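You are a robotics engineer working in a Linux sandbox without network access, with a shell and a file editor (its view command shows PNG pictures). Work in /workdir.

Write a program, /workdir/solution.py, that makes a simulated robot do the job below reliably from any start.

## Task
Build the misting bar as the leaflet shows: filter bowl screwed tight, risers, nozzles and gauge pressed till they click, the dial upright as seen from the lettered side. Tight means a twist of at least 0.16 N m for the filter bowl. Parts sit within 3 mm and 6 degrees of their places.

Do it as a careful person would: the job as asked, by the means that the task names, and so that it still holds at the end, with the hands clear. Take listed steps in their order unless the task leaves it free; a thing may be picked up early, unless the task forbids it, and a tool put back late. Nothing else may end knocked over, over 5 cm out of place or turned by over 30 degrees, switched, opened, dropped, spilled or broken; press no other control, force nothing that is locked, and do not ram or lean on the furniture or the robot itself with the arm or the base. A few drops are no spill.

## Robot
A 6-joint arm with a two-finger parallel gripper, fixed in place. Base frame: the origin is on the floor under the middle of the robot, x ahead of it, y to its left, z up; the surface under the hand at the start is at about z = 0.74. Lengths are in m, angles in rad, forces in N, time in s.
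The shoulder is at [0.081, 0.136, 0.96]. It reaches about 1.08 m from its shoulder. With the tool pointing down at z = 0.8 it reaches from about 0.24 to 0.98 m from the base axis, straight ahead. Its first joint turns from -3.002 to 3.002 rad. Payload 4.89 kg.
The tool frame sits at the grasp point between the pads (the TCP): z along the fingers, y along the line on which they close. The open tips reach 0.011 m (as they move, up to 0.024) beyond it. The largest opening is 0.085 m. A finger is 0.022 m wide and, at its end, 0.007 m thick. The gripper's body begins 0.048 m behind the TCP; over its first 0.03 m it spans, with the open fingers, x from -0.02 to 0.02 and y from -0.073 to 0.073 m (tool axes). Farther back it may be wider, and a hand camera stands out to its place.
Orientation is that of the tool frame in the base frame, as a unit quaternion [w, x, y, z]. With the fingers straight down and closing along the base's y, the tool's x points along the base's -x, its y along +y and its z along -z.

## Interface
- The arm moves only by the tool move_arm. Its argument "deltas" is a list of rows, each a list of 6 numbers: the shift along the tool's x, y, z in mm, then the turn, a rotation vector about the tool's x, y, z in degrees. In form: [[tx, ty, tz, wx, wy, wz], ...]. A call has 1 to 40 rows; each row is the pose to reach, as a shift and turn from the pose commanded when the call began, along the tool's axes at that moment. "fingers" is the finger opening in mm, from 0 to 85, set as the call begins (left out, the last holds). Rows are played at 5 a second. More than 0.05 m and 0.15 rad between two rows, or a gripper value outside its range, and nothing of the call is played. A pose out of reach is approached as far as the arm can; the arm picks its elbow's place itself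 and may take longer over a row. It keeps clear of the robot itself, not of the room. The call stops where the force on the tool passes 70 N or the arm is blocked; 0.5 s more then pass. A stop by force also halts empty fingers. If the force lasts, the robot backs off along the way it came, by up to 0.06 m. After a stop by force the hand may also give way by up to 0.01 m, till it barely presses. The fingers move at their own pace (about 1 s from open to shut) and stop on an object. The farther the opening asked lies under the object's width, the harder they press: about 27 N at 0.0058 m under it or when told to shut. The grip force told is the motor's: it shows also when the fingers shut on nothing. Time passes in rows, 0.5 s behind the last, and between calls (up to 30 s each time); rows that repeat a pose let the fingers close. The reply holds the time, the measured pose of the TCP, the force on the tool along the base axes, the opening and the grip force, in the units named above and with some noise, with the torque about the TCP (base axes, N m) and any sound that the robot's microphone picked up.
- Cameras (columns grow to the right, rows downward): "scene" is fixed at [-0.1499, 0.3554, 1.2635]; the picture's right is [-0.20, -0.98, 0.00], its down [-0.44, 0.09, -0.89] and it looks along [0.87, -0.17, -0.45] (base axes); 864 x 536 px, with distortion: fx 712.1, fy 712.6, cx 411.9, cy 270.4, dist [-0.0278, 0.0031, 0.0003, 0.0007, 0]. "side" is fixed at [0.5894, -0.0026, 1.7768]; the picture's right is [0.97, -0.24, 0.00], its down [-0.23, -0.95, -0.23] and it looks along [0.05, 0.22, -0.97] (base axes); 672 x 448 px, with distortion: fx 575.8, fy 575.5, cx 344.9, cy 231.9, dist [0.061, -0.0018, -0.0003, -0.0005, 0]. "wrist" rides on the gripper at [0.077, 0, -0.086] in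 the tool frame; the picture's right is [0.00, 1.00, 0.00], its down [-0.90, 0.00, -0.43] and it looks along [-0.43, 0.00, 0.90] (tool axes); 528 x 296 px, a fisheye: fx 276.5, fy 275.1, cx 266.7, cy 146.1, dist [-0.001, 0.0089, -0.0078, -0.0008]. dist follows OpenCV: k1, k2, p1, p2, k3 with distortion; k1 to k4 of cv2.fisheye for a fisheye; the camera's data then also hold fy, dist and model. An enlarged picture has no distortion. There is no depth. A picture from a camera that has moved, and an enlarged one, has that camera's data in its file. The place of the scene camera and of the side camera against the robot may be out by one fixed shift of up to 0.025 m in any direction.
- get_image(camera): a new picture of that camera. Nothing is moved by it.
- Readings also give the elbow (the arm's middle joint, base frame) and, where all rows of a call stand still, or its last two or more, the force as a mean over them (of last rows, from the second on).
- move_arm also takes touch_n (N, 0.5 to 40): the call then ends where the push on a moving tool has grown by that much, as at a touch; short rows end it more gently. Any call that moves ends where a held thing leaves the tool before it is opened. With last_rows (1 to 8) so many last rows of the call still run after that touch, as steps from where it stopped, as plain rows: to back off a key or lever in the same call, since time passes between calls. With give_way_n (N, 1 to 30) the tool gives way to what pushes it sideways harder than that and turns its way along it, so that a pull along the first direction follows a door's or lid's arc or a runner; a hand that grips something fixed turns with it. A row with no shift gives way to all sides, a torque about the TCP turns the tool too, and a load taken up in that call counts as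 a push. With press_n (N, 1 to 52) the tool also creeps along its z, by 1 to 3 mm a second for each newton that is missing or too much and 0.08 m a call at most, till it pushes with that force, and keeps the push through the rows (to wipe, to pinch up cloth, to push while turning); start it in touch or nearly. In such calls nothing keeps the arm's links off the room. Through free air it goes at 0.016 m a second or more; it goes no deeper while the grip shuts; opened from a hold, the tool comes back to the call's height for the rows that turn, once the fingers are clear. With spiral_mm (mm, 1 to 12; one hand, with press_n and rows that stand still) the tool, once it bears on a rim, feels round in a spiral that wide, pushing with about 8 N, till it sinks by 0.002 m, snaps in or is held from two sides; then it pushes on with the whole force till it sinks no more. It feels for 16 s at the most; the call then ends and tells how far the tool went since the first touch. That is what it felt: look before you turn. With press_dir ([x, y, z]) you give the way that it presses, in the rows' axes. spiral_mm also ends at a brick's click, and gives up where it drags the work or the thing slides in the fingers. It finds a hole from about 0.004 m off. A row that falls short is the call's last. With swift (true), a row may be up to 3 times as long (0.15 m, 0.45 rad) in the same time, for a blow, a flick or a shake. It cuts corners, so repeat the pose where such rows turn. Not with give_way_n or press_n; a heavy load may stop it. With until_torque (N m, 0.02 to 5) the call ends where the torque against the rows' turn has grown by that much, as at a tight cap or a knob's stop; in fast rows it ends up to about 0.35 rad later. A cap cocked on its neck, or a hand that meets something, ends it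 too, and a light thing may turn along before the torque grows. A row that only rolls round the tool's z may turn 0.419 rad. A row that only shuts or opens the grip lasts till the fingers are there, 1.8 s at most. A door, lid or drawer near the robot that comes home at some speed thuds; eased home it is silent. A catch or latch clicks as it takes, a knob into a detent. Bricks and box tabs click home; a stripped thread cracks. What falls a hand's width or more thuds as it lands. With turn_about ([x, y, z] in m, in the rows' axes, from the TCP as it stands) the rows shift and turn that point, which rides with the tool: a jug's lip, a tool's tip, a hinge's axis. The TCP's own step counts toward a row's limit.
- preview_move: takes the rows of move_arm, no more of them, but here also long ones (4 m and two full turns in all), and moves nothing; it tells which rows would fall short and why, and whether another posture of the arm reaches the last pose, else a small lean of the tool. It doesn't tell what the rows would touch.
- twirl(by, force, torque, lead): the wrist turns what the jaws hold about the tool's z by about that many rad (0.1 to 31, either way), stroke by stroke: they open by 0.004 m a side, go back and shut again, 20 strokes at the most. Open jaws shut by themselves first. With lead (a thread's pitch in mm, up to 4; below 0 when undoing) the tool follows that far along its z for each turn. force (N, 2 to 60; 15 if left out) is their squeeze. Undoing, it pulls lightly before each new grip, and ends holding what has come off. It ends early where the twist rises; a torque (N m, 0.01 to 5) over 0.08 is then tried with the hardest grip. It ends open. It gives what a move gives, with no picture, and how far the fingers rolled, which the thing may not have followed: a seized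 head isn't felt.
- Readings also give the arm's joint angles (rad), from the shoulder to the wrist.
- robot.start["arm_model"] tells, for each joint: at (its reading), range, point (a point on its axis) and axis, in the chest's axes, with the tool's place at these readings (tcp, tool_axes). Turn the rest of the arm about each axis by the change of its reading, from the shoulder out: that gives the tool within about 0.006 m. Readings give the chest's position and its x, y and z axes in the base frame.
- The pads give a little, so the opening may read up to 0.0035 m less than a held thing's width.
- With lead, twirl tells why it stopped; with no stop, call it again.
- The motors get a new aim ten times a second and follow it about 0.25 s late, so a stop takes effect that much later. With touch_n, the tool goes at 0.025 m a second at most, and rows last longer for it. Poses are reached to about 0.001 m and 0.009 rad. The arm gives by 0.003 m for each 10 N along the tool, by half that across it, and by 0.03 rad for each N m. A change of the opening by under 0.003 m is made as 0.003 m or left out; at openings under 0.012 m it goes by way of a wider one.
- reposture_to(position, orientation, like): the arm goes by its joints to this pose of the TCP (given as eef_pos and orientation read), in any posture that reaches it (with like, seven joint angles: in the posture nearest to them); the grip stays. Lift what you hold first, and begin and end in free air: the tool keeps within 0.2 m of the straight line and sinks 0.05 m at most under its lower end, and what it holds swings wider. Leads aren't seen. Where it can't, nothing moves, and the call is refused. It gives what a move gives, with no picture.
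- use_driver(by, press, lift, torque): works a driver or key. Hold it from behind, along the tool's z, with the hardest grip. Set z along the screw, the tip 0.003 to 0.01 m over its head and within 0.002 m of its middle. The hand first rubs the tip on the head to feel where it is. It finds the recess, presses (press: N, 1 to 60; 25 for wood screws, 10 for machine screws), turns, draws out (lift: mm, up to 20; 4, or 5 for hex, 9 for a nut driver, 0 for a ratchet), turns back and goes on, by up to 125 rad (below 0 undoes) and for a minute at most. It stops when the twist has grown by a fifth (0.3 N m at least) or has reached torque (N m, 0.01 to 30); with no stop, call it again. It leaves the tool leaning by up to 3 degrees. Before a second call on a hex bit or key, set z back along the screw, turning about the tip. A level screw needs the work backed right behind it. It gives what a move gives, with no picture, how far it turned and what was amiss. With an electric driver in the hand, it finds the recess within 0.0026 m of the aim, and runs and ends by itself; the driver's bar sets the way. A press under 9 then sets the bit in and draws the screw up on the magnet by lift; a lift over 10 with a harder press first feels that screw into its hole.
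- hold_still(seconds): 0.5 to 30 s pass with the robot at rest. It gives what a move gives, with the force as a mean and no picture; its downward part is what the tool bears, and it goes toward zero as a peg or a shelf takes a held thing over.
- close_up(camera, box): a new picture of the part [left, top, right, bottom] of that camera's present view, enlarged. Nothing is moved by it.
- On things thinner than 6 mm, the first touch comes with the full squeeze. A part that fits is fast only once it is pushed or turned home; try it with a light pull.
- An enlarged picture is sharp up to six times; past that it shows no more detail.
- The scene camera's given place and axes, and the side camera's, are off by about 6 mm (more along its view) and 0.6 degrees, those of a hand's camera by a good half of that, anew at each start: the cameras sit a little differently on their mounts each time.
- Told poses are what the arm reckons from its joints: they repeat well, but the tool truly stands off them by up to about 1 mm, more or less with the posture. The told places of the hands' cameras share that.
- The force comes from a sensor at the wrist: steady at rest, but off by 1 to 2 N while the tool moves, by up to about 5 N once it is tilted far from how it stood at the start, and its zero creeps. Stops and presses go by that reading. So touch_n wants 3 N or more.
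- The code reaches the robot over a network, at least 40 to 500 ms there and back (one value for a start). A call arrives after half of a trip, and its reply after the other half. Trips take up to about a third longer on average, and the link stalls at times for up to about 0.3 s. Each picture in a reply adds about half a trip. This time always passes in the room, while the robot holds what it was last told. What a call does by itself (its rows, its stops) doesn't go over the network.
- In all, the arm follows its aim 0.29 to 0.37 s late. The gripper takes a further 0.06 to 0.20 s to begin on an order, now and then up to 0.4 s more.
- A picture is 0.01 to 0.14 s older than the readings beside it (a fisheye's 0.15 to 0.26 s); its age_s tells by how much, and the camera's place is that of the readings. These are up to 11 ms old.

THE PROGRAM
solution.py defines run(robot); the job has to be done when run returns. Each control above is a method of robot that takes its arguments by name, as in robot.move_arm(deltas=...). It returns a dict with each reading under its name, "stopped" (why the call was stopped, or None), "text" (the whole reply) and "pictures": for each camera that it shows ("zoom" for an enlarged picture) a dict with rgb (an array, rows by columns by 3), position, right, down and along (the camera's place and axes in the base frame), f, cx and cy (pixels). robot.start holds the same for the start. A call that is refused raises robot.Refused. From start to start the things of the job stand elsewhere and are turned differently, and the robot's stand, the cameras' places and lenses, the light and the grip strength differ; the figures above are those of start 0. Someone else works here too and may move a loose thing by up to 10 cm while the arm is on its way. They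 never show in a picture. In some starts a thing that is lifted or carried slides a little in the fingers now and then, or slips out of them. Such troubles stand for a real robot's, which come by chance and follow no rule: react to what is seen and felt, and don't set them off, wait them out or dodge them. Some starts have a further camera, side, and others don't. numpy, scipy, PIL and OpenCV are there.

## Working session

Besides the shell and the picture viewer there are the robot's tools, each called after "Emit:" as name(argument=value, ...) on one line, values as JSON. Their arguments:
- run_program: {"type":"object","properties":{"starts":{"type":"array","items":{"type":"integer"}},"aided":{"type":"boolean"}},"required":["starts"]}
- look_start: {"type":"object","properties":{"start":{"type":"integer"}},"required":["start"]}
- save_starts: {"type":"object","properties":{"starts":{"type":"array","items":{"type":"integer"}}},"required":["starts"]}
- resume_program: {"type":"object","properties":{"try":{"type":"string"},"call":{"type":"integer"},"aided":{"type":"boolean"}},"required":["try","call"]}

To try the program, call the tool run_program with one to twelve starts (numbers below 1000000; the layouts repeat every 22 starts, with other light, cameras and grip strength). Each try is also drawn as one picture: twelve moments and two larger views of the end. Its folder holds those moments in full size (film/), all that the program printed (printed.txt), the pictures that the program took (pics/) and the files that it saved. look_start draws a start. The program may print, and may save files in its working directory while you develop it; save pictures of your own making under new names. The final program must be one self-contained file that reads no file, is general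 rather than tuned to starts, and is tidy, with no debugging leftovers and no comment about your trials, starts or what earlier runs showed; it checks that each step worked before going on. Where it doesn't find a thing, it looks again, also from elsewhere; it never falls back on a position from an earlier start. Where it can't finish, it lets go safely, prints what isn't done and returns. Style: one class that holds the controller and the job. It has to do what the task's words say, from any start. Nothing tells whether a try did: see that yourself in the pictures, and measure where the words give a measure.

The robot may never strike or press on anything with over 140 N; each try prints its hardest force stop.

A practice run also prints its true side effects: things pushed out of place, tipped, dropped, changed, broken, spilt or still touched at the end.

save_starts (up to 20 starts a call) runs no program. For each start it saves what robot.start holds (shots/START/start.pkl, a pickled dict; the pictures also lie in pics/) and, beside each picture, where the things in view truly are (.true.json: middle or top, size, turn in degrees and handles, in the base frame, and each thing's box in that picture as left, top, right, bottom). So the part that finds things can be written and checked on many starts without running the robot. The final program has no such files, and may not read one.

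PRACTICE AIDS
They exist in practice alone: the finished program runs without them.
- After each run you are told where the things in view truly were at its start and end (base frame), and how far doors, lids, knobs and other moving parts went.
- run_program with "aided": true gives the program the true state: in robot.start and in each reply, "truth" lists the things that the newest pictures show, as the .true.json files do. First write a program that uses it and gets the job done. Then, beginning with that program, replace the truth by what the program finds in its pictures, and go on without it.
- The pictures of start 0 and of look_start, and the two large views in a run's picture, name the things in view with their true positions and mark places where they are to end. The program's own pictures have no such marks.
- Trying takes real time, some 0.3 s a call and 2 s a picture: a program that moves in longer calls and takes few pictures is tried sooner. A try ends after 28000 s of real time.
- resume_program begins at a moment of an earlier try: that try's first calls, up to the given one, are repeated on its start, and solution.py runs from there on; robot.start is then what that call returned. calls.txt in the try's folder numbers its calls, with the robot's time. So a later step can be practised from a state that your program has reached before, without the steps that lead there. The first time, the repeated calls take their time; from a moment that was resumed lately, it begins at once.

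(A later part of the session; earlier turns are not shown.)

```bash
cd /workdir; sed -n 420,790p core.py
```

```text
        light = light - np.percentile(light[woody] if woody.mean() > 0.03 else light, 60)
        pale = (np.abs(u + 0.13) < 0.13) & (np.abs(v + 0.25) < 0.15)
        # Upright faces are darker and warmer than level ones, being lit by the table.
        shaded, greenness = (light < -0.35) & (light > -1.3), v - 1.9 * u
        classes = sum(bit * test.astype(np.uint16) for bit, test in (
            (WOOD, woody & (light > -0.8)), (DIM, (np.abs(u) < 0.17) & (np.abs(v) < 0.25) & (light < -0.3)),
            (LIGHT, pale & (light > -0.15)), (GREY, pale & (light > -0.9) & (light < 0.1)),
            (DARK, (np.abs(u + 0.08) < 0.2) & (np.abs(v + 0.12) < 0.25) & (light < -0.7)),
            (FADED, woody & (u + v < -0.06) & (light < 0)), (RED, (u > 0.2) & (v < 0.5 * u - 0.08)),
            (GREEN, (u < -0.18) & (v > -0.1) | shaded & (u < -0.03) & (v > 0.05) & (greenness > 0.25)),
            (BLUE, (v < -0.38) & (u + v < -0.56) | shaded & (v < -0.2) & (u < 0.1) & (greenness < -0.13)),
            (YELLOW, (v > 0.28) & (u > -0.18) & (u < 0.4 * v + 0.03)),
            (ORANGE, (u > 0.15) & (v > 0.5 * u - 0.17) & (v < 2.2 * u))))
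        left, _, right = np.linalg.svd([shot["right"], shot["down"], shot["along"]])
        return Record(position=np.array(shot["position"]), axes=left @ right, f=shot["f"], wood=wood,
                      centre=np.array([shot["cx"], shot["cy"]]), classes=classes.astype(np.uint16),
                      tones=np.dstack([0.6 * light, u, v]), near=np.full(u.shape, np.inf, np.float32), blurred={})

    def mask_hand(self, picture):
        """Notes how far from the lens the hand is in each pixel that it covers."""
        spheres = self.hand_spheres(self.width)
        spheres = spheres[spheres[:, 2] > -0.07]
        eye, axes = self.camera(picture)
        seen = (self.p + spheres[:, :3] @ self.R.T - eye) @ axes.T
        for k in np.argsort(-seen[:, 2]):
            pixel = seen[k, :2] / seen[k, 2] * picture.f + picture.centre
            size = (spheres[k, 3] + 0.001) * picture.f * np.linalg.norm(seen[k]) / seen[k, 2] ** 2
            cv2.circle(picture.near, tuple(pixel.astype(int).tolist()), int(size), float(seen[k, 2]), -1)

    def camera(self, picture, mount=None):
        """Where the lens was and how it was turned, corrected for the way it sits on its mount."""
        mount = self.mount if mount is None else mount
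        return picture.position + mount[:3] @ picture.axes, turn(mount[3:]) @ picture.axes

    def project(self, picture, points, mount=None):
        eye, axes = self.camera(picture, mount)
        seen = (points - eye) @ axes.T
        depth = np.maximum(seen[..., 2], 0.001)
        return seen[..., :2] / depth[..., None] * picture.f + picture.centre, depth

    def rays(self, picture, pixels):
        eye, axes = self.camera(picture)
        flat = (pixels - picture.centre) / picture.f
        return eye, unit(np.column_stack([flat, np.ones(len(flat))]) @ axes)

    def lookup(self, picture, points, layer):
        """A layer's values where the points appear, and whether they are in view and not behind the hand."""
        pixels, depth = self.project(picture, points)
        size = np.array(layer.shape[1::-1]) - 1
        column, row = np.moveaxis(np.clip(np.rint(pixels), 0, size).astype(int), -1, 0)
        inside = np.all((pixels >= 0) & (pixels <= size), axis=-1)
        return layer[row, column], inside & (depth < picture.near[row, column] + 0.002)

    @staticmethod
    def blobs(picture, paint):
        """Middles and areas, in pixels, of the patches of the given colours."""
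        mask = ((picture.classes & paint > 0) & np.isinf(picture.near)).astype(np.uint8)
        if paint == ORANGE:
            mask = cv2.morphologyEx(mask, cv2.MORPH_CLOSE, np.ones((int(picture.f / 25),) * 2))
        _, _, sizes, middles = cv2.connectedComponentsWithStats(cv2.morphologyEx(mask, cv2.MORPH_OPEN, np.ones((3, 3))))
        return middles[1:], sizes[1:, cv2.CC_STAT_AREA]

    # ---- fitting shapes to pictures ----

    @staticmethod
    def depth_in(part, points):
        """How far points lie inside the part, across its axis; negative outside."""
        offset = points - part.foot
        height = offset @ part.axis
        wall = np.interp(height, part.shape.h + np.arange(len(part.shape.h)) * 1e-9, part.shape.r, -1, -1)
        return wall - np.linalg.norm(offset - height[..., None] * part.axis, axis=-1)

    @staticmethod
    def samples(part, eye):
        """Rows of a point, a contour direction and a colour: the part's rims, its outlines from the eye, its skin."""
        h, r, paint = part.shape.h, part.shape.r, part.shape.paint
        rise = (eye - part.foot) @ part.axis
        toward = eye - part.foot - rise * part.axis
        far = np.linalg.norm(toward) + 1e-9
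        toward, aside = toward / far, np.cross(part.axis, toward / far)
        rows = []

        def add(height, radius, angle, sweep=0.0, climb=0.0, flare=0.0, colour=0):
            height, radius, angle = (v.reshape(-1, 1) for v in np.broadcast_arrays(height, radius, angle))
            out = np.cos(angle) * toward + np.sin(angle) * aside
            run = sweep * (np.cos(angle) * aside - np.sin(angle) * toward) + climb * part.axis + flare * out
            rows.append(np.hstack([part.foot + height * part.axis + radius * out, run, colour + 0 * angle]))

        for k in range(len(h) - 1):
            band, flare = h[k + 1] - h[k], r[k + 1] - r[k]
            if r[k] > 0:
                add(h[k], r[k], np.linspace(0, 2 * np.pi, int(np.clip(r[k] / MM * 4, 12, 48)), endpoint=False), 1.0)
            cosine = (r[k] + flare / max(band, 1e-9) * (rise - h[k])) / far
            if band > 2.5 * MM and abs(cosine) < 1:
                share = np.linspace(0, 1, int(min(band / MM / 1.5, 24)) + 2)[1:-1, None]
                add(h[k] + share * band, r[k] + share * flare, np.arccos(cosine) * np.array([-1, 1]), 0, band, flare)
            if paint[k + 1] and np.hypot(band, flare) > 2.5 * MM:
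                share = np.linspace(0, 1, int(np.hypot(band, flare) / MM / 8) + 3)[1:-1, None]
                spread = np.linspace(-1, 1, 5) * (0.8 if band > abs(flare) else 2.5)
                add(h[k] + share * band, r[k] + share * flare, spread, colour=paint[k + 1])
        return np.vstack(rows)

    def sketch(self, parts, picture):
        """What the picture should show of the parts: contour points with their normals, and coloured skin points."""
        eye, visible = self.camera(picture)[0], []
        for part in parts:
            rows = self.samples(part, eye)
            rows = rows[self.lookup(picture, rows[:, :3], picture.near)[1]]
            sight = rows[:, None, :3] + unit(eye - rows[:, None, :3]) * np.geomspace(0.5 * MM, 0.1, 20)[:, None]
            seen = np.all(self.depth_in(part, sight) < 0.1 * MM, axis=1)
            seen[seen] = np.all(self.solids(sight[seen, 5:], parts) > -0.7 * MM, axis=1)
            seen &= rows[:, 2] > TABLE_Z - 2.5 * MM
            visible.append(rows[seen])
        rows = np.vstack(visible)
        rim, skin = rows[rows[:, 6] == 0], rows[rows[:, 6] > 0]
        if len(rim) < 12:
            return None
        pixels, depth = self.project(picture, rim[:, :3])
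        along = unit(self.project(picture, rim[:, :3] + MM * unit(rim[:, 3:6]))[0] - pixels + 1e-9)
        return Record(points=rim[:, :3], pixels=pixels, along=along, normal=along[:, ::-1] * [1, -1],
                      scale=np.mean(depth) / picture.f, skin=self.project(picture, skin[:, :3])[0],
                      paint=skin[:, 6].astype(np.uint16))

    @staticmethod
    def read(layer, pixels, how=cv2.INTER_LINEAR):
        return cv2.remap(layer, pixels.astype(np.float32), None, how, borderMode=cv2.BORDER_REPLICATE)

    def align(self, picture, sketch, slack):
        """The shift, in pixels and within the slack, at which the sketch suits the picture best, and how well."""
        step = max(int(round(0.8 * MM / sketch.scale)), 1)
        if step not in picture.blurred:
            picture.blurred[step] = cv2.GaussianBlur(picture.tones, (0, 0), 0.5 * step)
        count = int(slack / sketch.scale / step)
        shifts = step * np.mgrid[-count:count + 1, -count:count + 1].reshape(2, -1).T
        spots, stride = sketch.pixels[::2, None] + shifts, step * sketch.normal[::2, None]
        contrast = self.read(picture.blurred[step], spots + stride) - self.read(picture.blurred[step], spots - stride)
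        edges = np.tanh(np.linalg.norm(contrast, axis=2) / 0.15).mean(axis=0)
        colours = 0.5
        if len(sketch.skin):
            classes = self.read(picture.classes, sketch.skin[:, None] + shifts, cv2.INTER_NEAREST)
            colours = np.mean(classes & sketch.paint[:, None] > 0, axis=0)
        score = edges * (0.2 + 0.8 * colours)
        return shifts[np.argmax(score)], score.max()

    def edges(self, picture, sketch, shift, reach):
        """For each contour point, the pixel of the nearest strong edge and that edge's weight."""
        window = max(reach / sketch.scale, 1.5)
        steps = np.arange(-int(2 * window) - 6, int(2 * window) + 7) / 2
        spots = (sketch.pixels + shift)[:, None] + steps[:, None] * sketch.normal[:, None]
        strip = sum(self.read(picture.tones, spots + aside * sketch.along[:, None]) for aside in (-1.5, 0, 1.5)) / 3
        slope = np.linalg.norm(ndimage.gaussian_filter1d(strip, 1.6, axis=1, order=1), axis=2)
        before, here, after, steps = slope[:, :-2], slope[:, 1:-1], slope[:, 2:], steps[1:-1]
        peaks = (here >= np.maximum(before, after)) & (np.abs(steps) <= window)
        merit = peaks * np.sqrt(here) * np.exp(-0.5 * (steps / window) ** 2)
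        best = np.arange(len(merit)), np.argmax(merit, axis=1)
        fine = (after[best] - before[best]) / np.maximum(4 * here[best] - 2 * before[best] - 2 * after[best], 1e-6)
        offset = steps[best[1]] + np.clip(fine, -0.5, 0.5) / 2
        weight = np.clip(here[best] * max(0.4 * MM / sketch.scale, 1) / 0.012 - 0.3, 0, 1) * peaks[best]
        return sketch.pixels + shift + offset[:, None] * sketch.normal, weight

    def fit(self, parts, pictures, spread, slack, frame=np.eye(3), mount_spread=(), pivot=None):
        """Moves the parts as one until their contours lie on the pictures' edges; returns how well they then suit.

        spread holds the expected error of three shifts and three turns along the frame's axes. With mount_spread, the
        camera's mount is adjusted too.
        """
        pivot = np.mean([middle(part) for part in parts], axis=0) if pivot is None else pivot
        scale = np.r_[spread, mount_spread]
        total = np.zeros(len(scale))

        def moved(points, change):
            return pivot + frame @ change[:3] + (points - pivot) @ turn(frame @ change[3:6]).T

        for free, reach in ((slack, 2 * MM), (slack / 3, 1.5 * MM), (0, 1.2 * MM), (0, 0.8 * MM), (0, 0.6 * MM)):
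            misses, slopes, weights = [], [], []
            for picture in pictures:
                sketch = self.sketch(parts, picture)
                if sketch is None:
                    continue
                found, weight = self.edges(picture, sketch, self.align(picture, sketch, free)[0] if free else 0, reach)
                noise = np.hypot(0.15 * MM / sketch.scale, 0.3)
                trials = np.array([dot(self.project(picture, moved(sketch.points, change), self.mount + np.resize(
                    change[6:], 6))[0] - found, sketch.normal) / noise
                    for change in np.vstack([0 * scale, 1e-5 * np.eye(len(scale))])])
                misses.append(trials[0])
                slopes.append((trials[1:] - trials[0]).T / 1e-5 * scale)
                weights.append(weight * min(25 / len(weight), 1))
            if not misses:
                return 0.0
            miss, slope, weight = map(np.concatenate, (misses, slopes, weights))
            step = np.zeros(len(scale))
            for limit in (40, 15, 8, 5, 3.5, 3) if free else (4, 3, 2.5, 2.5):
                trust = weight / (1 + ((miss + slope @ step) / limit) ** 2) ** 2
                step = -np.linalg.solve(slope.T * trust @ slope + np.eye(len(scale)), slope.T @ (trust * miss) + total)
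            total, step = total + step, step * scale
            for part in parts:
                part.foot, part.axis = moved(part.foot, step), turn(frame @ step[3:6]) @ part.axis
            pivot = pivot + frame @ step[:3]
            self.mount = self.mount + np.resize(step[6:], 6)
        return self.suits(parts, pictures, 0)

    def suits(self, parts, pictures, slack):
        """How well the parts, as they are placed, suit the pictures that show them: from 0 to 1."""
        sketches = [(picture, self.sketch(parts, picture)) for picture in pictures]
        scores = [(self.align(picture, sketch, slack)[1], len(sketch.points)) for picture, sketch in sketches if sketch]
        return sum(score * count for score, count in scores) / (sum(count for _, count in scores) + 10)

    def photo(self, target, radius):
        """An enlarged picture from the hand camera that shows a ball about the target."""
        seen = LENS_AXES @ ((target - self.p) @ self.R - LENS)
        aside = np.hypot(seen[0], seen[1]) + 1e-9
        centre = seen[:2] / aside * np.arctan2(aside, seen[2]) * self.lens["f"] + [self.lens["cx"], self.lens["cy"]]
        size = np.array(self.lens["rgb"].shape[1::-1])
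        half = max(np.arctan2(radius, np.linalg.norm(seen)) * self.lens["f"], 40)
        centre = np.clip(centre, 10, size - 10)
        box = np.r_[np.maximum(centre - half, 0), np.minimum(centre + half, size)]
        shot = self.call("close_up", camera="wrist", box=[int(v) for v in box])["pictures"]["zoom"]
        picture = self.develop(shot, self.wood)
        self.mask_hand(picture)
        return picture

    def viewpoint(self, target, distance, direction, roll=None):
        """Moves the camera to look at the target from as near the given direction as it can."""
        grid = np.meshgrid(np.radians([0, 15, 30, 45]), np.radians(np.arange(0, 360, 30)),
                           np.radians(np.arange(0, 360, 30)), [1.0, 1.2])
        tilt, azimuth, yaw, stretch = (g.ravel() for g in grid)
        R = turn(tilt[:, None] * heading(azimuth)) @ turn(yaw[:, None] * UP) @ np.diag([-1.0, 1.0, -1.0])
        sight = R @ unit(np.array([-0.3, 0.0, 1.0]))
        q = self.postures(target - distance * stretch[:, None] * sight - R @ LENS, R)
        cost = np.arccos(np.clip(-sight @ unit(direction), -1, 1)) + (stretch - 1) + 0.03 * np.abs(q - self.q).sum(1)
        if roll is not None:
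            cost += 0.3 * np.abs(q[:, 5] - roll)
        cost[self.clearance(q, OPEN) < 0.016] = np.inf
        return any(np.isfinite(cost[k]) and self.travel(q[k], OPEN) for k in np.argsort(cost)[:3])

    # ---- finding the bench ----

    def bench(self, x, y, z=0.0):
        """A point of the manifold's frame in the base frame."""
        return self.origin + np.stack(np.broadcast_arrays(x, y, z), -1) @ self.axes.T

    def spot_manifold(self, picture):
        """Looks for the row of brass ports on its grey plate; returns a score from 0 to 1, the origin and the axes."""
        eye, rays = self.rays(picture, np.argwhere(picture.classes & YELLOW)[:, ::-1])
        rays = rays[rays[:, 2] < -0.1]
        if not len(rays):
            return 0.0, self.origin, self.axes
        brass = eye + rays * (TABLE_Z + BAR_TOP + 0.010 - eye[2]) / rays[:, 2:]
        brass = np.unique(np.round(brass / 0.006), axis=0) * [0.006, 0.006, 0] + TABLE_Z * UP
        brass = brass[::len(brass) // 500 + 1]
        angles = np.radians(np.arange(0, 360, 2))
        origins = brass[:, None, None] - PORTS[:, None, None] * heading(angles)
        origins, angles = origins.reshape(-1, 3), np.resize(angles, origins.size // 3)
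        scores = np.ones(len(origins))
        for paint, floor, marks in (
                (NEUTRAL, 0.1, [(x, y, 0.008) for x in np.linspace(-0.175, 0.16, 4) for y in (-0.038, 0.038)]),
                (WOOD, 0.2, [(x, y, 0.0) for x in np.linspace(-0.175, 0.16, 8) for y in (-0.057, 0.057)]),
                (YELLOW, 0.3, [(x + side, side, 0.046) for x in PORTS for side in (-0.005, 0.005)]),
                (DARK, 0.2, [(SPIGOT + x, y, 0.042) for x in (-0.008, 0.008) for y in (-0.008, 0.008)]),
                (WOOD, 0.4, [(x, y, 0.0) for x in (-0.2, -0.22) for y in (-0.035, 0, 0.035)])):
            x, y, z = np.array(marks).T[:, :, None, None]
            points = origins + x * heading(angles) + y * heading(angles + np.pi / 2) + z * UP
            classes, seen = self.lookup(picture, points, picture.classes)
            scores *= floor + (1 - floor) * np.mean(seen & (classes & paint > 0), axis=0)
            best = np.argsort(-scores)[:len(scores) // 4 + 1]
            origins, angles, scores = origins[best], angles[best], scores[best]
        return scores[0], origins[0], turn(angles[0] * UP)

    def flatten(self, picture, layer, height, cell=CELL):
        """A layer of the picture as a map of the bench, for what lies at the given height."""
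        eye, axes = self.camera(picture)
        lens = np.array([[picture.f, 0, picture.centre[0]], [0, picture.f, picture.centre[1]], [0, 0, 1]])
        plane = np.column_stack([cell * self.axes[:, :2], self.bench(*MAP_CORNER, height) - eye])
        size = [round(side / cell) for side in MAP_SIZE]
        return cv2.warpPerspective(layer, lens @ axes @ plane, size, flags=cv2.INTER_NEAREST | cv2.WARP_INVERSE_MAP)

    def place_manifold(self, origin, axes):
        """Takes this as the manifold's pose, and puts its body, ports and spigot there."""
        self.origin, self.axes = origin, axes
        self.body = [Record(middle=self.bench(*(low + high) / 2), half=(high - low) / 2, axes=axes) for low, high in BODY]
        self.fittings = [piece("port", self.bench(x, 0, BAR_TOP)) for x in PORTS]
        self.fittings.append(piece("spigot", self.bench(SPIGOT, 0, BAR_TOP)))

    def register(self, pictures, slack, mount_spread=()):
        """Fits the manifold's pose to the pictures; returns how well it then suits them."""
        spread = [slack, slack, MM, 0.0003, 0.0003, 4 * slack]
        score = self.fit(self.fittings, pictures, spread, slack, mount_spread=mount_spread)
        along = self.fittings[-1].foot - self.fittings[0].foot
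        axes = turn(np.arctan2(along[1], along[0]) * UP)
        self.place_manifold(self.fittings[2].foot - axes @ [PORTS[2], 0, BAR_TOP], axes)
        return score

    def find_racks(self, pictures):
        """Finds the racks, which lie along the manifold, by their edges and by being redder than the table."""
        sums = 0.0
        for picture in pictures:
            wooden = (picture.classes & WOOD > 0) & np.isinf(picture.near)
            redness = picture.tones[..., 1] - 0.4 * picture.tones[..., 2]
            layers = self.flatten(picture, np.dstack([wooden, redness, picture.tones[..., 0]]), RACK_TOP, MM)
            wooden, redness, light = cv2.split(layers)
            slopes = [np.tanh(np.abs(cv2.Sobel(light, -1, *way, ksize=5)) / 2) for way in ((1, 0), (0, 1))]
            sums = sums + np.dstack([wooden, np.clip(redness / 0.03, 0, 1), *slopes]) * wooden[..., None]
        redness, ends, sides = cv2.split(sums[..., 1:] / np.maximum(sums[..., :1], 2))
        self.racks = []
        for length, width in RACKS:
            end, side = cv2.blur(ends, (1, width)), cv2.blur(sides, (length, 1))
            score = (cv2.blur(redness, (length, width)) * np.roll(end, length // 2, 1) * np.roll(end, -length // 2, 1)
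                     * np.roll(side, width // 2, 0) * np.roll(side, -width // 2, 0))
            row, column = np.unravel_index(score.argmax(), score.shape)
            if score[row, column] > 0.06:
                redness[row - width:row + width, column - length // 2:column + length // 2] = 0
                centre = self.bench(*(MAP_CORNER + MM * np.array([column, row])), RACK_TOP / 2)
                self.racks.append(Record(middle=centre, half=np.r_[length * MM, width * MM, RACK_TOP] / 2,
                                         axes=self.axes))

    # ---- finding the parts ----

    def sightings(self, pictures, paint, form):
        """Points where patches of this colour, about the size of this shape, are seen from several sides."""
        views = []
        for picture in pictures:
            middles, areas = self.blobs(picture, paint)
            eye, rays = self.rays(picture, middles)
            areas = areas * ((eye[2] - self.origin[2]) / picture.f / rays[:, 2]) ** 2 / form.radius
            keep = (rays[:, 2] < -0.3) & (areas > 0.8 * form.radius) & (areas < 3 * form.length + 5 * form.radius)
            if keep.any():
                views.append((eye, rays[keep]))
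        if not views:
            return []
        heights = self.origin[2] + np.arange(2, 170, 2) * MM
        points = np.vstack([eye + rays[:, None] * ((heights - eye[2]) / rays[:, 2:])[..., None] for eye, rays in views])
        votes = 0.0
        for eye, rays in views:
            miss = dot(points - eye, points - eye) - ((points - eye) @ rays.T).max(axis=2) ** 2
            votes = votes + np.exp(-miss / (0.002 + 0.1 * form.length) ** 2)
        points, votes = points[np.arange(len(points)), votes.argmax(axis=1)], votes.max(axis=1)
        share = votes / np.maximum(sum(self.lookup(picture, points, picture.near)[1] for picture in pictures), 2)
        found = []
        for k in np.argsort(-votes):
            if votes[k] > 1.4 and share[k] > 0.25 and all(np.linalg.norm(points[k] - p) > 0.015 for p in found):
                found.append(points[k])
        return found

    def recognise(self, name, point, height, pictures):
        """The part in the pose that suits the pictures best, with this height of its axis near the point."""
        pictures = [picture for picture in pictures if self.lookup(picture, point, picture.near)[1]]

        def best_of(trials):
            for trial in trials:
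                trial.foot[2] += max(self.origin[2] - underside(trial), 0)
            for few, keep in ((pictures[::len(pictures) // 2 + 1], 8), (pictures, 3)):
                trials = sorted(trials, key=lambda trial: -self.suits([trial], few, 0.004))[:keep]
            for trial in trials:
                trial.score = self.fit([trial], pictures, [0.005] * 3 + [0.15] * 3, 0.004)
            return max(trials, key=self.credit)

        level = heading(np.radians(np.arange(0, 360, 20)))
        part = best_of([piece(name, point - height * axis, axis) for axis in np.vstack([UP, -UP, level])]
                       + [piece(name, np.r_[point[:2], self.origin[2] + z]) for z in (0, RACK_TOP - STEM)])
        if abs(part.axis[2]) < 0.95 and middle(part)[2] > self.origin[2] + part.shape.radius + 0.003:
            way = unit(part.axis * [1, 1, 0])
            leaning = [unit(sign * way + slope * UP) for sign in (1, -1) for slope in (-0.9, -0.5, -0.2, 0.2, 0.5, 0.9)]
            trials = [piece(name, middle(part) - axis * part.shape.length / 2, axis) for axis in leaning]
            part = max(part, best_of(trials), key=self.credit)
        if name == "cartridge" and part.axis[2] < 0:
            part.foot, part.axis = part.foot + part.axis * part.shape.length, -part.axis
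        return part

    def credit(self, part):
        """How well a fitted pose suits the pictures; zero if it floats or shares its place with something else."""
        skin = self.samples(part, part.foot + UP)[:, :3]
```

```bash
cd /workdir; sed -n 790,1180p core.py
```

```text
        skin = self.samples(part, part.foot + UP)[:, :3]
        clearance = underside(part) - self.origin[2]
        lowest = part.shape.entry + 0.003 if part.axis[2] > 0.9 else 0.002
        core = part.foot + np.linspace(lowest, part.shape.length - 0.002, 8)[:, None] * part.axis
        support = self.solids(skin, [part] + [other for other in self.parts if not other.seated], 0.01).min()
        possible = -0.004 < clearance and min(support, clearance) < 0.006 and self.solids(core, [part]).min() > -0.0005
        return part.score * possible

    def plausible(self, part):
        return self.credit(part) > 0.4

    def promise(self, part):
        """A part's score, less something for each time that a close look at that spot has found nothing."""
        return part.score - 0.2 * sum(np.linalg.norm(middle(part) - spot) < 0.012 for spot in self.empty_spots)

    def find_parts(self, names, pictures):
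        """Adds to the known parts those of the given names that the pictures show; a name may come more than once."""
        for name in dict.fromkeys(names):
            found = []
            for paint, height in SHAPES[name].keys:
                for point in self.sightings(pictures, paint, SHAPES[name]):
                    if sum(self.promise(part) > 0.65 for part in found) >= names.count(name):
                        break
                    taken = any(self.gap_to(part, point) < 0.002 and part.score > 0.6 for part in found)
                    if not taken and self.solids(point) > 0.001 and not self.on_map(self.clutter, point):
                        found += filter(self.plausible, [self.recognise(name, point, height * MM, pictures)])
            found.sort(key=self.promise, reverse=True)
            for _ in range(names.count(name)):
                found = [part for part in found if self.plausible(part)]
                self.parts, found = self.parts + found[:1], found[1:]

    # ---- mapping what else is in the way ----

    def on_map(self, layer, points):
        cells = np.rint((((points - self.origin) @ self.axes)[..., :2] - MAP_CORNER) / CELL).astype(int)
        column, row = np.moveaxis(np.clip(cells, 0, [len(MAP_X) - 1, len(MAP_Y) - 1]), -1, 0)
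        return layer[row, column]

    def hidden(self, pictures, heights):
        """For each height, the cells that no picture sees through to the bare table or to a known thing."""
        corners = np.mgrid[-1:2:2, -1:2:2, -1:2:2].reshape(3, -1).T
        hidden = np.ones((len(heights), len(MAP_Y), len(MAP_X)), bool)
        for picture in pictures:
            bare = (picture.classes & WOOD > 0) & (picture.tones[..., 1] + picture.tones[..., 2] > -0.07)
            bare = (bare & (picture.tones[..., 0] > -0.35)).astype(np.uint8)
            known = [box.middle + corners * box.half @ box.axes.T for box in self.body + self.racks]
            known += [self.samples(part, picture.position)[:, :3] for part in self.fittings + self.parts]
            for pixels, depth in (self.project(picture, points) for points in known):
                if depth.min() > 0.05:
                    outline = cv2.convexHull(pixels.astype(np.int32))
                    cv2.polylines(cv2.fillConvexPoly(bare, outline, 1), [outline], True, 1, 9)
            bare = cv2.erode(bare * np.isinf(picture.near), np.ones((3, 3)))
            bare = cv2.morphologyEx(bare, cv2.MORPH_OPEN, np.ones((9, 9)))
            hidden &= [self.flatten(picture, bare, height) == 0 for height in heights]
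        return hidden

    def find_clutter(self, pictures):
        """Marks the cells that lie off the table or under big things such as the leaflet."""
        hidden = self.hidden(pictures, [0.0])[0]
        self.clutter = cv2.morphologyEx(hidden.astype(np.uint8), cv2.MORPH_OPEN, np.ones((17, 17))) > 0
        self.table_end = MAP_X[np.sum(~hidden, axis=0) * CELL > 0.15].max()
        self.table_front = MAP_Y[np.sum(~hidden, axis=1) * CELL > 0.25].min()

    def map_obstacles(self, pictures):
        """Works out the distance to everything on the table that is neither the manifold, a rack nor a part."""
        x, y = np.meshgrid(MAP_X, MAP_Y)
        heights = np.arange(0, CLUTTER_TOP, 2 * CELL)
        blocked = self.hidden(pictures, heights) & (y > self.table_front + 0.015) & (x < self.table_end - 0.015)
        footprint = ndimage.binary_opening(blocked[0] & blocked[1], np.ones((5, 5)))
        near = ndimage.distance_transform_edt(~footprint) * CELL < 0.045
        for level, height in enumerate(heights):
            blocked[level] &= near if height < 0.14 else blocked[level - 1]
        # The leaflet stands behind the manifold and leans back from its lower edge.
        labels = ndimage.label(self.clutter & (y > 0.04) & (y < 0.3) & (x < self.table_end - 0.015))[0]
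        behind = labels[(labels > 0) & (np.abs(x) < 0.2)]
        if len(behind) * CELL ** 2 > 0.005:
            leaflet = labels == np.bincount(behind).argmax()
            columns = leaflet.any(axis=0)
            slope, offset = stats.theilslopes(MAP_Y[leaflet.argmax(axis=0)][columns], MAP_X[columns], method="joint")[:2]
            above = heights[:, None, None] > 0.012 + LEAFLET_SLOPE * (y - offset - slope * x)
            blocked &= ~(above & (ndimage.distance_transform_edt(~leaflet) * CELL < 0.05))
        blocked = ndimage.binary_opening(blocked, np.ones((1, 2, 2)))[:, ::2, ::2]
        self.distances = ndimage.distance_transform_edt(~blocked).astype(np.float32) * 2 * CELL - CELL

    # ---- surveying ----

    def fixed_views(self):
        """Pictures from the cameras in the room, and then from the hand as it turns on the spot."""
        for camera, shot in self.robot.start["pictures"].items():
            if camera != "wrist":
                box = [0, 0, *shot["rgb"].shape[1::-1]]
                yield self.develop(self.call("close_up", camera=camera, box=box)["pictures"]["zoom"])
        for roll in (0.0, -1.4, -2.8, 1.4, 2.8):
            self.follow(self.between([self.q, np.r_[self.q[:5], roll]]), fingers=OPEN / MM)
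            yield self.photo(self.p + self.R @ [0, 0, 0.3], 0.5)

    def find_manifold(self):
        """Spots the manifold from afar and makes sure of it from above; returns that picture."""
        self.shift(max(TABLE_Z + 0.34 - self.p[2], 0) * UP, 0.04)
        for picture in self.fixed_views():
            for _ in range(3):
                score, origin, axes = self.spot_manifold(picture)
                if score < 0.17:
                    break
                self.place_manifold(origin, axes)
                if np.isfinite(picture.near).any() and score > 0.28 and self.register([picture], 0.012) > 0.2:
                    return picture
                self.viewpoint(self.origin, 0.46, self.axes @ [0, -0.5, 1], 0.0)
                picture = self.photo(self.origin, 0.36)
        raise RuntimeError("the manifold is nowhere to be seen")

    def sweep(self):
        """Looks at the whole bench from many sides; yields each picture."""
        for (x, y), lean, roll in SURVEY:
            if self.viewpoint(self.bench(x, y), 0.46, self.axes @ np.r_[lean, 1], roll):
                yield self.photo(self.bench(x, y), 0.30)

    def survey(self):
        """Learns where the manifold, the racks, the parts and all else stand, and how the hand camera sits."""
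        views, close_ups = [self.find_manifold()], []
        self.wood = views[0].wood
        self.find_clutter(views)
        for view in self.sweep():
            views.append(view)
            if len(views) < 4:
                self.find_clutter(views)
            ports = min(self.bench(np.array([-0.1, 0.09]), 0, BAR_TOP), key=lambda p: np.linalg.norm(p - self.p))
            if 2 < len(views) < 10:
                close_ups.append(self.photo(ports, 0.09))
        if self.register(views + close_ups, 0.014, [0.003] * 3 + [0.006] * 3) < 0.3:
            raise RuntimeError("the manifold cannot be measured")
        self.find_racks(views)
        self.find_clutter(views)
        self.find_parts(KIT, views)
        self.map_obstacles(views)

    def forget(self, part):
        """Drops a part from the known ones, and notes where to look for it."""
        self.parts = [other for other in self.parts if other is not part]
        self.last_seen = np.r_[middle(part)[:2], self.origin[2]]
        self.held = None if part is self.held else self.held

    @contextmanager
    def without(self, part, *stand_ins):
        """Leaves a part out of the known ones for a while."""
        known, self.parts = self.parts, [other for other in self.parts if other is not part] + list(stand_ins)
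        try:
            yield
        finally:
            self.parts = known

    def loose(self, name):
        return [part for part in self.parts if part.name == name and not part.seated]

    def take_stock(self, pictures):
        """Forgets loose parts that the pictures no longer show in their places, and looks for all that are missing."""
        for part in [part for part in self.parts if not part.seated or part.name == "strainer"
                     and self.solids(middle(part) + 0.02 * UP) > 0]:
            showing = [picture for picture in pictures if self.lookup(picture, middle(part), picture.near)[1]]
            if len(showing) > 1 and self.suits([part], showing, 0.002) < 0.35:
                self.forget(part)
        missing = list(KIT)
        for part in self.parts:
            missing.remove(part.name)
        self.find_parts(missing, pictures)

    def locate(self, name):
        """A loose part of this name. Where a part has gone missing, it looks there first, and then everywhere."""
        if self.last_seen is not None:
            spot, self.last_seen, pictures = self.last_seen, None, []
            for lean in ((0, -0.7), (0.5, 0.2), (-0.5, 0.2), (0, 0)):
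                if self.viewpoint(spot, 0.34, self.axes @ np.r_[lean, 1]):
                    pictures.append(self.photo(spot, 0.19))
            self.take_stock(pictures)
            self.last_seen = None
        if not self.loose(name):
            self.take_stock(list(self.sweep()))
        if not self.loose(name):
            raise RuntimeError("it is nowhere to be seen")
        return max(self.loose(name), key=self.promise)

    def laid_flat(self, part, pictures):
        """The part fitted as lying on the table, if that suits the pictures about as well; else the part as it is."""
        axis = unit(part.axis * [1, 1, 0] + 1e-9)
        centre = np.r_[middle(part)[:2], self.origin[2] + part.shape.radius]
        if part.name == "bowl" or abs(part.axis[2]) > 0.15 or abs(middle(part)[2] - centre[2]) > 0.003:
            return part
        flat = piece(part.name, centre - axis * part.shape.length / 2, axis)
        flat.score = self.fit([flat], pictures, [0.003, 0.003, 0.0002, 0.001, 0.001, 0.1], 0.003)
        return flat if flat.score > part.score - 0.04 else part

    def study(self, part, first=None):
        """Measures a part anew, in any pose, from here and from a little aside; returns the pictures."""
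        radius = part.shape.length / 2 + 0.02
        pictures = [first or self.photo(middle(part), radius)]
        shifts = np.array([(0, 1, 0), (0, -1, 0), (1, 0, 0), (-1, 0, 0)]) @ self.R.T * [0.045, 0.045, 0] + 0.02 * UP
        q = self.postures(self.p + shifts, np.repeat(self.R[None], len(shifts), 0))
        best = np.argmax(self.clearance(q, OPEN, reach=0.015) - 0.0001 * np.arange(len(q)))
        if np.all(np.isfinite(q[best])) and self.travel(q[best], OPEN):
            pictures.append(self.photo(middle(part), radius))
        with self.without(part):
            found = piece(part.name, part.foot, part.axis)
            found.score = self.fit([found], pictures, [0.004] * 3 + [0.1] * 3, 0.008)
            found = max(found, self.recognise(part.name, middle(found), part.shape.length / 2, pictures),
                        key=lambda trial: self.credit(trial) + 0.03 * trial.axis[2])
            found = self.laid_flat(found, pictures)
            present = self.credit(found) and min(self.suits([found], [picture], 0) for picture in pictures) > 0.4
        if not present:
            self.forget(part)
            self.empty_spots.append(middle(part))
            raise RuntimeError("it is not where it was")
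        part.foot, part.axis, part.score = found.foot, found.axis, found.score
        return pictures

    # ---- planning grasps ----

    def grasps(self, form):
        """Ways to hold a shape across its axis: its foot and axis in the tool frame, and how firm the hold is."""
        grid = np.meshgrid(np.radians(np.arange(-165, 181, 15)), np.array([-7.5, -4, 0, 4, 7.5]) * MM,
                           np.array([0.5, 2, 3.5, 5, 6.5, 8, 10, 13, 18]) * MM, form.grips)
        angle, aside, deep, grip = (g.ravel() for g in grid)
        axis = np.stack([np.sin(angle), 0 * angle, -np.cos(angle)], -1)
        foot = np.stack([aside, 0 * aside, self.tip(form.girth) - deep], -1) - grip[:, None] * axis
        heights = np.arange(0.25, form.length / MM, 0.5) * MM
        line = foot[:, None] + heights[:, None] * axis[:, None]
        back = self.tip(form.girth) - line[..., 2]
        on_pad = np.minimum.reduce([0.011 - np.abs(line[..., 0]), back, 0.037 - back])
        excess = np.interp(heights, form.h, form.r) - form.girth / 2
        contact = np.sum(np.clip(on_pad / 0.005, 0, 1) * (np.abs(excess) < 0.3 * MM), axis=1) * 0.5 * MM
        keep = (contact > 2 * MM) & ~np.any((on_pad > -0.003) & (excess > 0.3 * MM), axis=1)
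        keep &= (grip == form.grips[0]) | (aside == 0) & (np.abs(axis[:, 0]) > 0.6)
        firm = np.sqrt(np.minimum(contact / min(contact.max(), 0.02), 1)) - 8 * np.abs(aside)
        firm -= 2 * np.abs(deep - 0.013) + 0.3 * (grip != form.grips[0])
        return Record(foot=foot[keep], axis=axis[keep], firm=firm[keep], central=(aside == 0)[keep] & (deep[keep] > 0.009))

    def poses(self, grasps, foot, axis):
        """Tool poses for each grasp, at each azimuth about the axis, of a part that is placed thus."""
        first = across(axis)[0] if abs(axis[2]) < 0.9 else unit(np.cross(axis, np.cross(self.R[:, 1], axis)))
        y = turn(AZIMUTHS[:, None] * axis) @ first
        world = np.stack([np.cross(y, axis), y, 0 * y + axis], -1)
        inner = np.reshape(grasps.axis, (-1, 3))
        y = unit([0, 1, 0] - inner * inner[:, 1:2])
        R = world @ np.stack([np.cross(y, inner), y, inner], -2)[:, None]
        return foot - (R @ np.reshape(grasps.foot, (-1, 1, 3, 1)))[..., 0], R

    @staticmethod
    def uprightness(R):
        """Zero for a tool that points straight down, less as it leans, and minus infinity where it leans too far."""
        return np.where(R[..., 2, 2] < -0.2, -0.3 * np.arccos(np.clip(-R[..., 2, 2], -1, 1)) ** 2, -np.inf)

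    def ease(self, p, R, part, opening, rise, placed=True):
        """How well tool poses suit closing on the part, and rising from there: 0 at best, minus infinity at worst."""
        size, p, R = p.shape[:-1], p.reshape(-1, 3), R.reshape(-1, 3, 3)
        ease, closed = self.uprightness(R), min(part.shape.girth, opening)
        lowest = p[:, 2] + R[:, 2, 2] * self.tip(closed) - np.abs(R[:, 2, :2]) @ [0.011, closed / 2 + 0.007]
        ease[lowest < TABLE_Z] = -np.inf
        rows = np.flatnonzero(np.isfinite(ease))
        low, high = self.postures(p[rows], R[rows]), self.postures(p[rows] + rise * UP, R[rows])
        gap = np.where(np.abs(high - low).sum(axis=1) < 2, 1.0, -1.0)
        for q, width, skip in ((low, opening, [] if placed else [part]), (low, closed, [part]),
                               ((low + high) / 2, opening, [part]), (high, opening, [part])):
            good = gap > 0.8 * MM
            if good.any():
                gap[good] = np.minimum(gap[good], self.clearance(q[good], width, skip, 0.005))
        strain = np.maximum(0.6 - high[:, 2], 0) + np.maximum(np.abs(low[:, 4] - 1.5) - 0.8, 0)
        cost = 1.2 * (1 - gap / 0.005) ** 2 + strain + 0.02 * np.abs(high - self.q).sum(axis=1)
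        ease[rows] -= np.where(gap > 0.8 * MM, cost, np.inf)
        return ease.reshape(size)

    def rests(self, part):
        """Poses in which the part could lie in the open; those with its top toward the robot come first."""
        spots = self.bench(*np.meshgrid(MAP_X[::4], MAP_Y[MAP_Y > self.table_front + 0.07][::4])).reshape(-1, 3)
        free = np.minimum.reduce([self.solids(spots + 0.01 * UP, [part], 0.08), self.room(spots + 0.01 * UP),
                                  self.room(spots + 0.1 * UP) - 0.06])
        merit = free - 0.15 * np.abs(np.linalg.norm((spots - SHOULDER)[:, :2], axis=1) - 0.62)
        merit -= 0.02 * np.linalg.norm(spots - part.foot, axis=1)
        places = []
        for _ in range(3):
            places.append(np.r_[spots[np.argmax(merit), :2], TABLE_Z + part.shape.radius])
            merit[np.linalg.norm(spots - places[-1], axis=1) < 0.1] = -np.inf
        rests = []
        for angles in ([0], [50, -50], [100, -100], [180]):
            for place in places:
                axes = heading(np.arctan2(*(SHOULDER - place)[1::-1]) + np.radians(angles))
                rests += [piece(part.name, place - axis * part.shape.length / 2, axis) for axis in axes]
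        return rests

    def leaning(self, rest, pitch):
        """A pose with one end raised from a lying one, so that a part which is let go in it falls into the other."""
        axis = np.cos(pitch) * rest.axis + np.sin(pitch) * UP
        part = piece(rest.name, rest.foot + (rest.axis - axis) * rest.shape.length * (pitch < 0), axis)
        part.foot[2] += self.origin[2] - underside(part)
        return part

    def choose(self, part, goal, least=-np.inf, lift=MM):
        """The best grasp that takes the part to this height over the goal, if there is one of the least merit."""
        grasps, best = self.grasps(part.shape), None
        p, R = self.poses(grasps, part.foot, part.axis)
        goal_p, goal_R = self.poses(grasps, goal.foot + lift * UP, goal.axis)
        bound = grasps.firm + self.uprightness(R).max(axis=1) + self.uprightness(goal_R).max(axis=1)
        for spare, handicap in ((0.014, 0.0), (0.008, 0.1)):
            opening = 2 * part.shape.radius + spare
            for rows in np.array_split(np.argsort(-bound), 16):
                rows = rows[bound[rows] - handicap > least + 0.15]
                if not len(rows):
                    break
                lifting = self.ease(p[rows], R[rows], part, opening, HOVER)
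                merit = grasps.firm[rows] + lifting.max(axis=1) - handicap
                good = merit > least
                merit[good] += self.ease(goal_p[rows[good]], goal_R[rows[good]], part, part.shape.girth + 0.01,
                                         part.shape.entry + 0.02, False).max(axis=1)
                if merit.max() > least:
                    least, pose = merit.max(), (rows[np.argmax(merit)], np.argmax(lifting[np.argmax(merit)]))
                    best = Record(p=p[pose], R=R[pose], opening=opening, merit=least, goal=goal)
        return best

    def plan(self, part, goal):
        """A grasp that takes the part to its goal, or else to a rest from which it can be taken better; or None."""
        best = self.choose(part, goal)
        least = best.merit if best else -np.inf
        if least > -0.3:
            return best
        for rest in self.rests(part):
            there = self.choose(part, self.leaning(rest, -0.42 * (part.axis[2] < -0.7)), least + 0.3, 0.006)
            if there:
                with self.without(part, rest):
                    onward = self.choose(rest, goal, least + 0.3)
                merit = min(there.merit, onward.merit) - 0.3 if onward else min(there.merit, 0) - 1.5
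                if merit > least:
                    best, least = there, merit
                if onward and onward.merit > min(there.merit, -0.3):
                    break
        return best

    # ---- handling ----

    def go(self, p, R, width):
        """Travels to a tool pose."""
        q = self.postures(p[None], R[None])[0]
        if not (np.all(np.isfinite(q)) and self.travel(q, width)):
            raise RuntimeError("the way is blocked")

    def shift(self, offset, step=0.015, **options):
        return self.play(*self.line(self.aim[0] + offset, self.aim[1], step), **options)

    def wait(self, rows=1, **options):
        return self.play(*(np.repeat(pose[None], rows, 0) for pose in self.aim), **options)

    def over(self, p, R):
        """The lowest point well over a tool pose at which the hand has room to open wide."""
        points = p + np.r_[HOVER:0.17:0.02, 0.04, 0.02, 0.0][:, None] * UP
        q = self.postures(points, np.repeat(R[None], len(points), 0))
        return points[np.argmax(self.clearance(q, OPEN, [self.held], 0.01))]

    def rise(self):
        """Lifts the hand straight up into free air."""
        self.play(*self.line(self.over(*self.aim), self.aim[1], 0.015))

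    def zero_load(self):
        self.tare, self.load = self.tare + self.load, np.zeros(6)

    def unload(self):
        """Backs off by as much as the arm has given under its load."""
        force = self.load[:3] @ self.R
        if np.linalg.norm(force) > 4:
            self.shift(self.R @ (force * [0.2, 0.2, 0.4]) * MM, 0.01)

    def clasp(self, part, p, R, opening):
        """Comes down on the part from above with the fingers open, and closes them on it."""
        self.go(p + HOVER * UP, R, opening)
        self.zero_load()
        if not self.play(*self.line(p, R, 0.005), touch_n=6):
            if self.p[2] - p[2] > 0.003:
                raise RuntimeError("the fingers met something")
            self.shift(0.001 * UP)
        self.close(part, opening)

    def close(self, part, opening):
        self.wait(fingers=0)
        if abs(self.width + 0.0005 - part.shape.girth) > 0.003:
            self.wait(2)
        if abs(self.width + 0.0005 - part.shape.girth) > 0.003:
            self.wait(fingers=opening / MM)
            raise RuntimeError("the fingers did not close on it")
        self.take_up(part, part)

    def take_up(self, part, seen):
        """Notes that the part is in the fingers, in the pose that was seen but centred between them."""
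        axis, pinch = unit(seen.axis @ self.R * [1, 0, 1]), nearest(seen, self.p + 0.01 * self.R[:, 2])
        foot = (pinch - self.p) @ self.R * [1, 0, 1] - (pinch - seen.foot) @ seen.axis * axis
        self.held, self.grip = part, Record(foot=foot, axis=axis)
```

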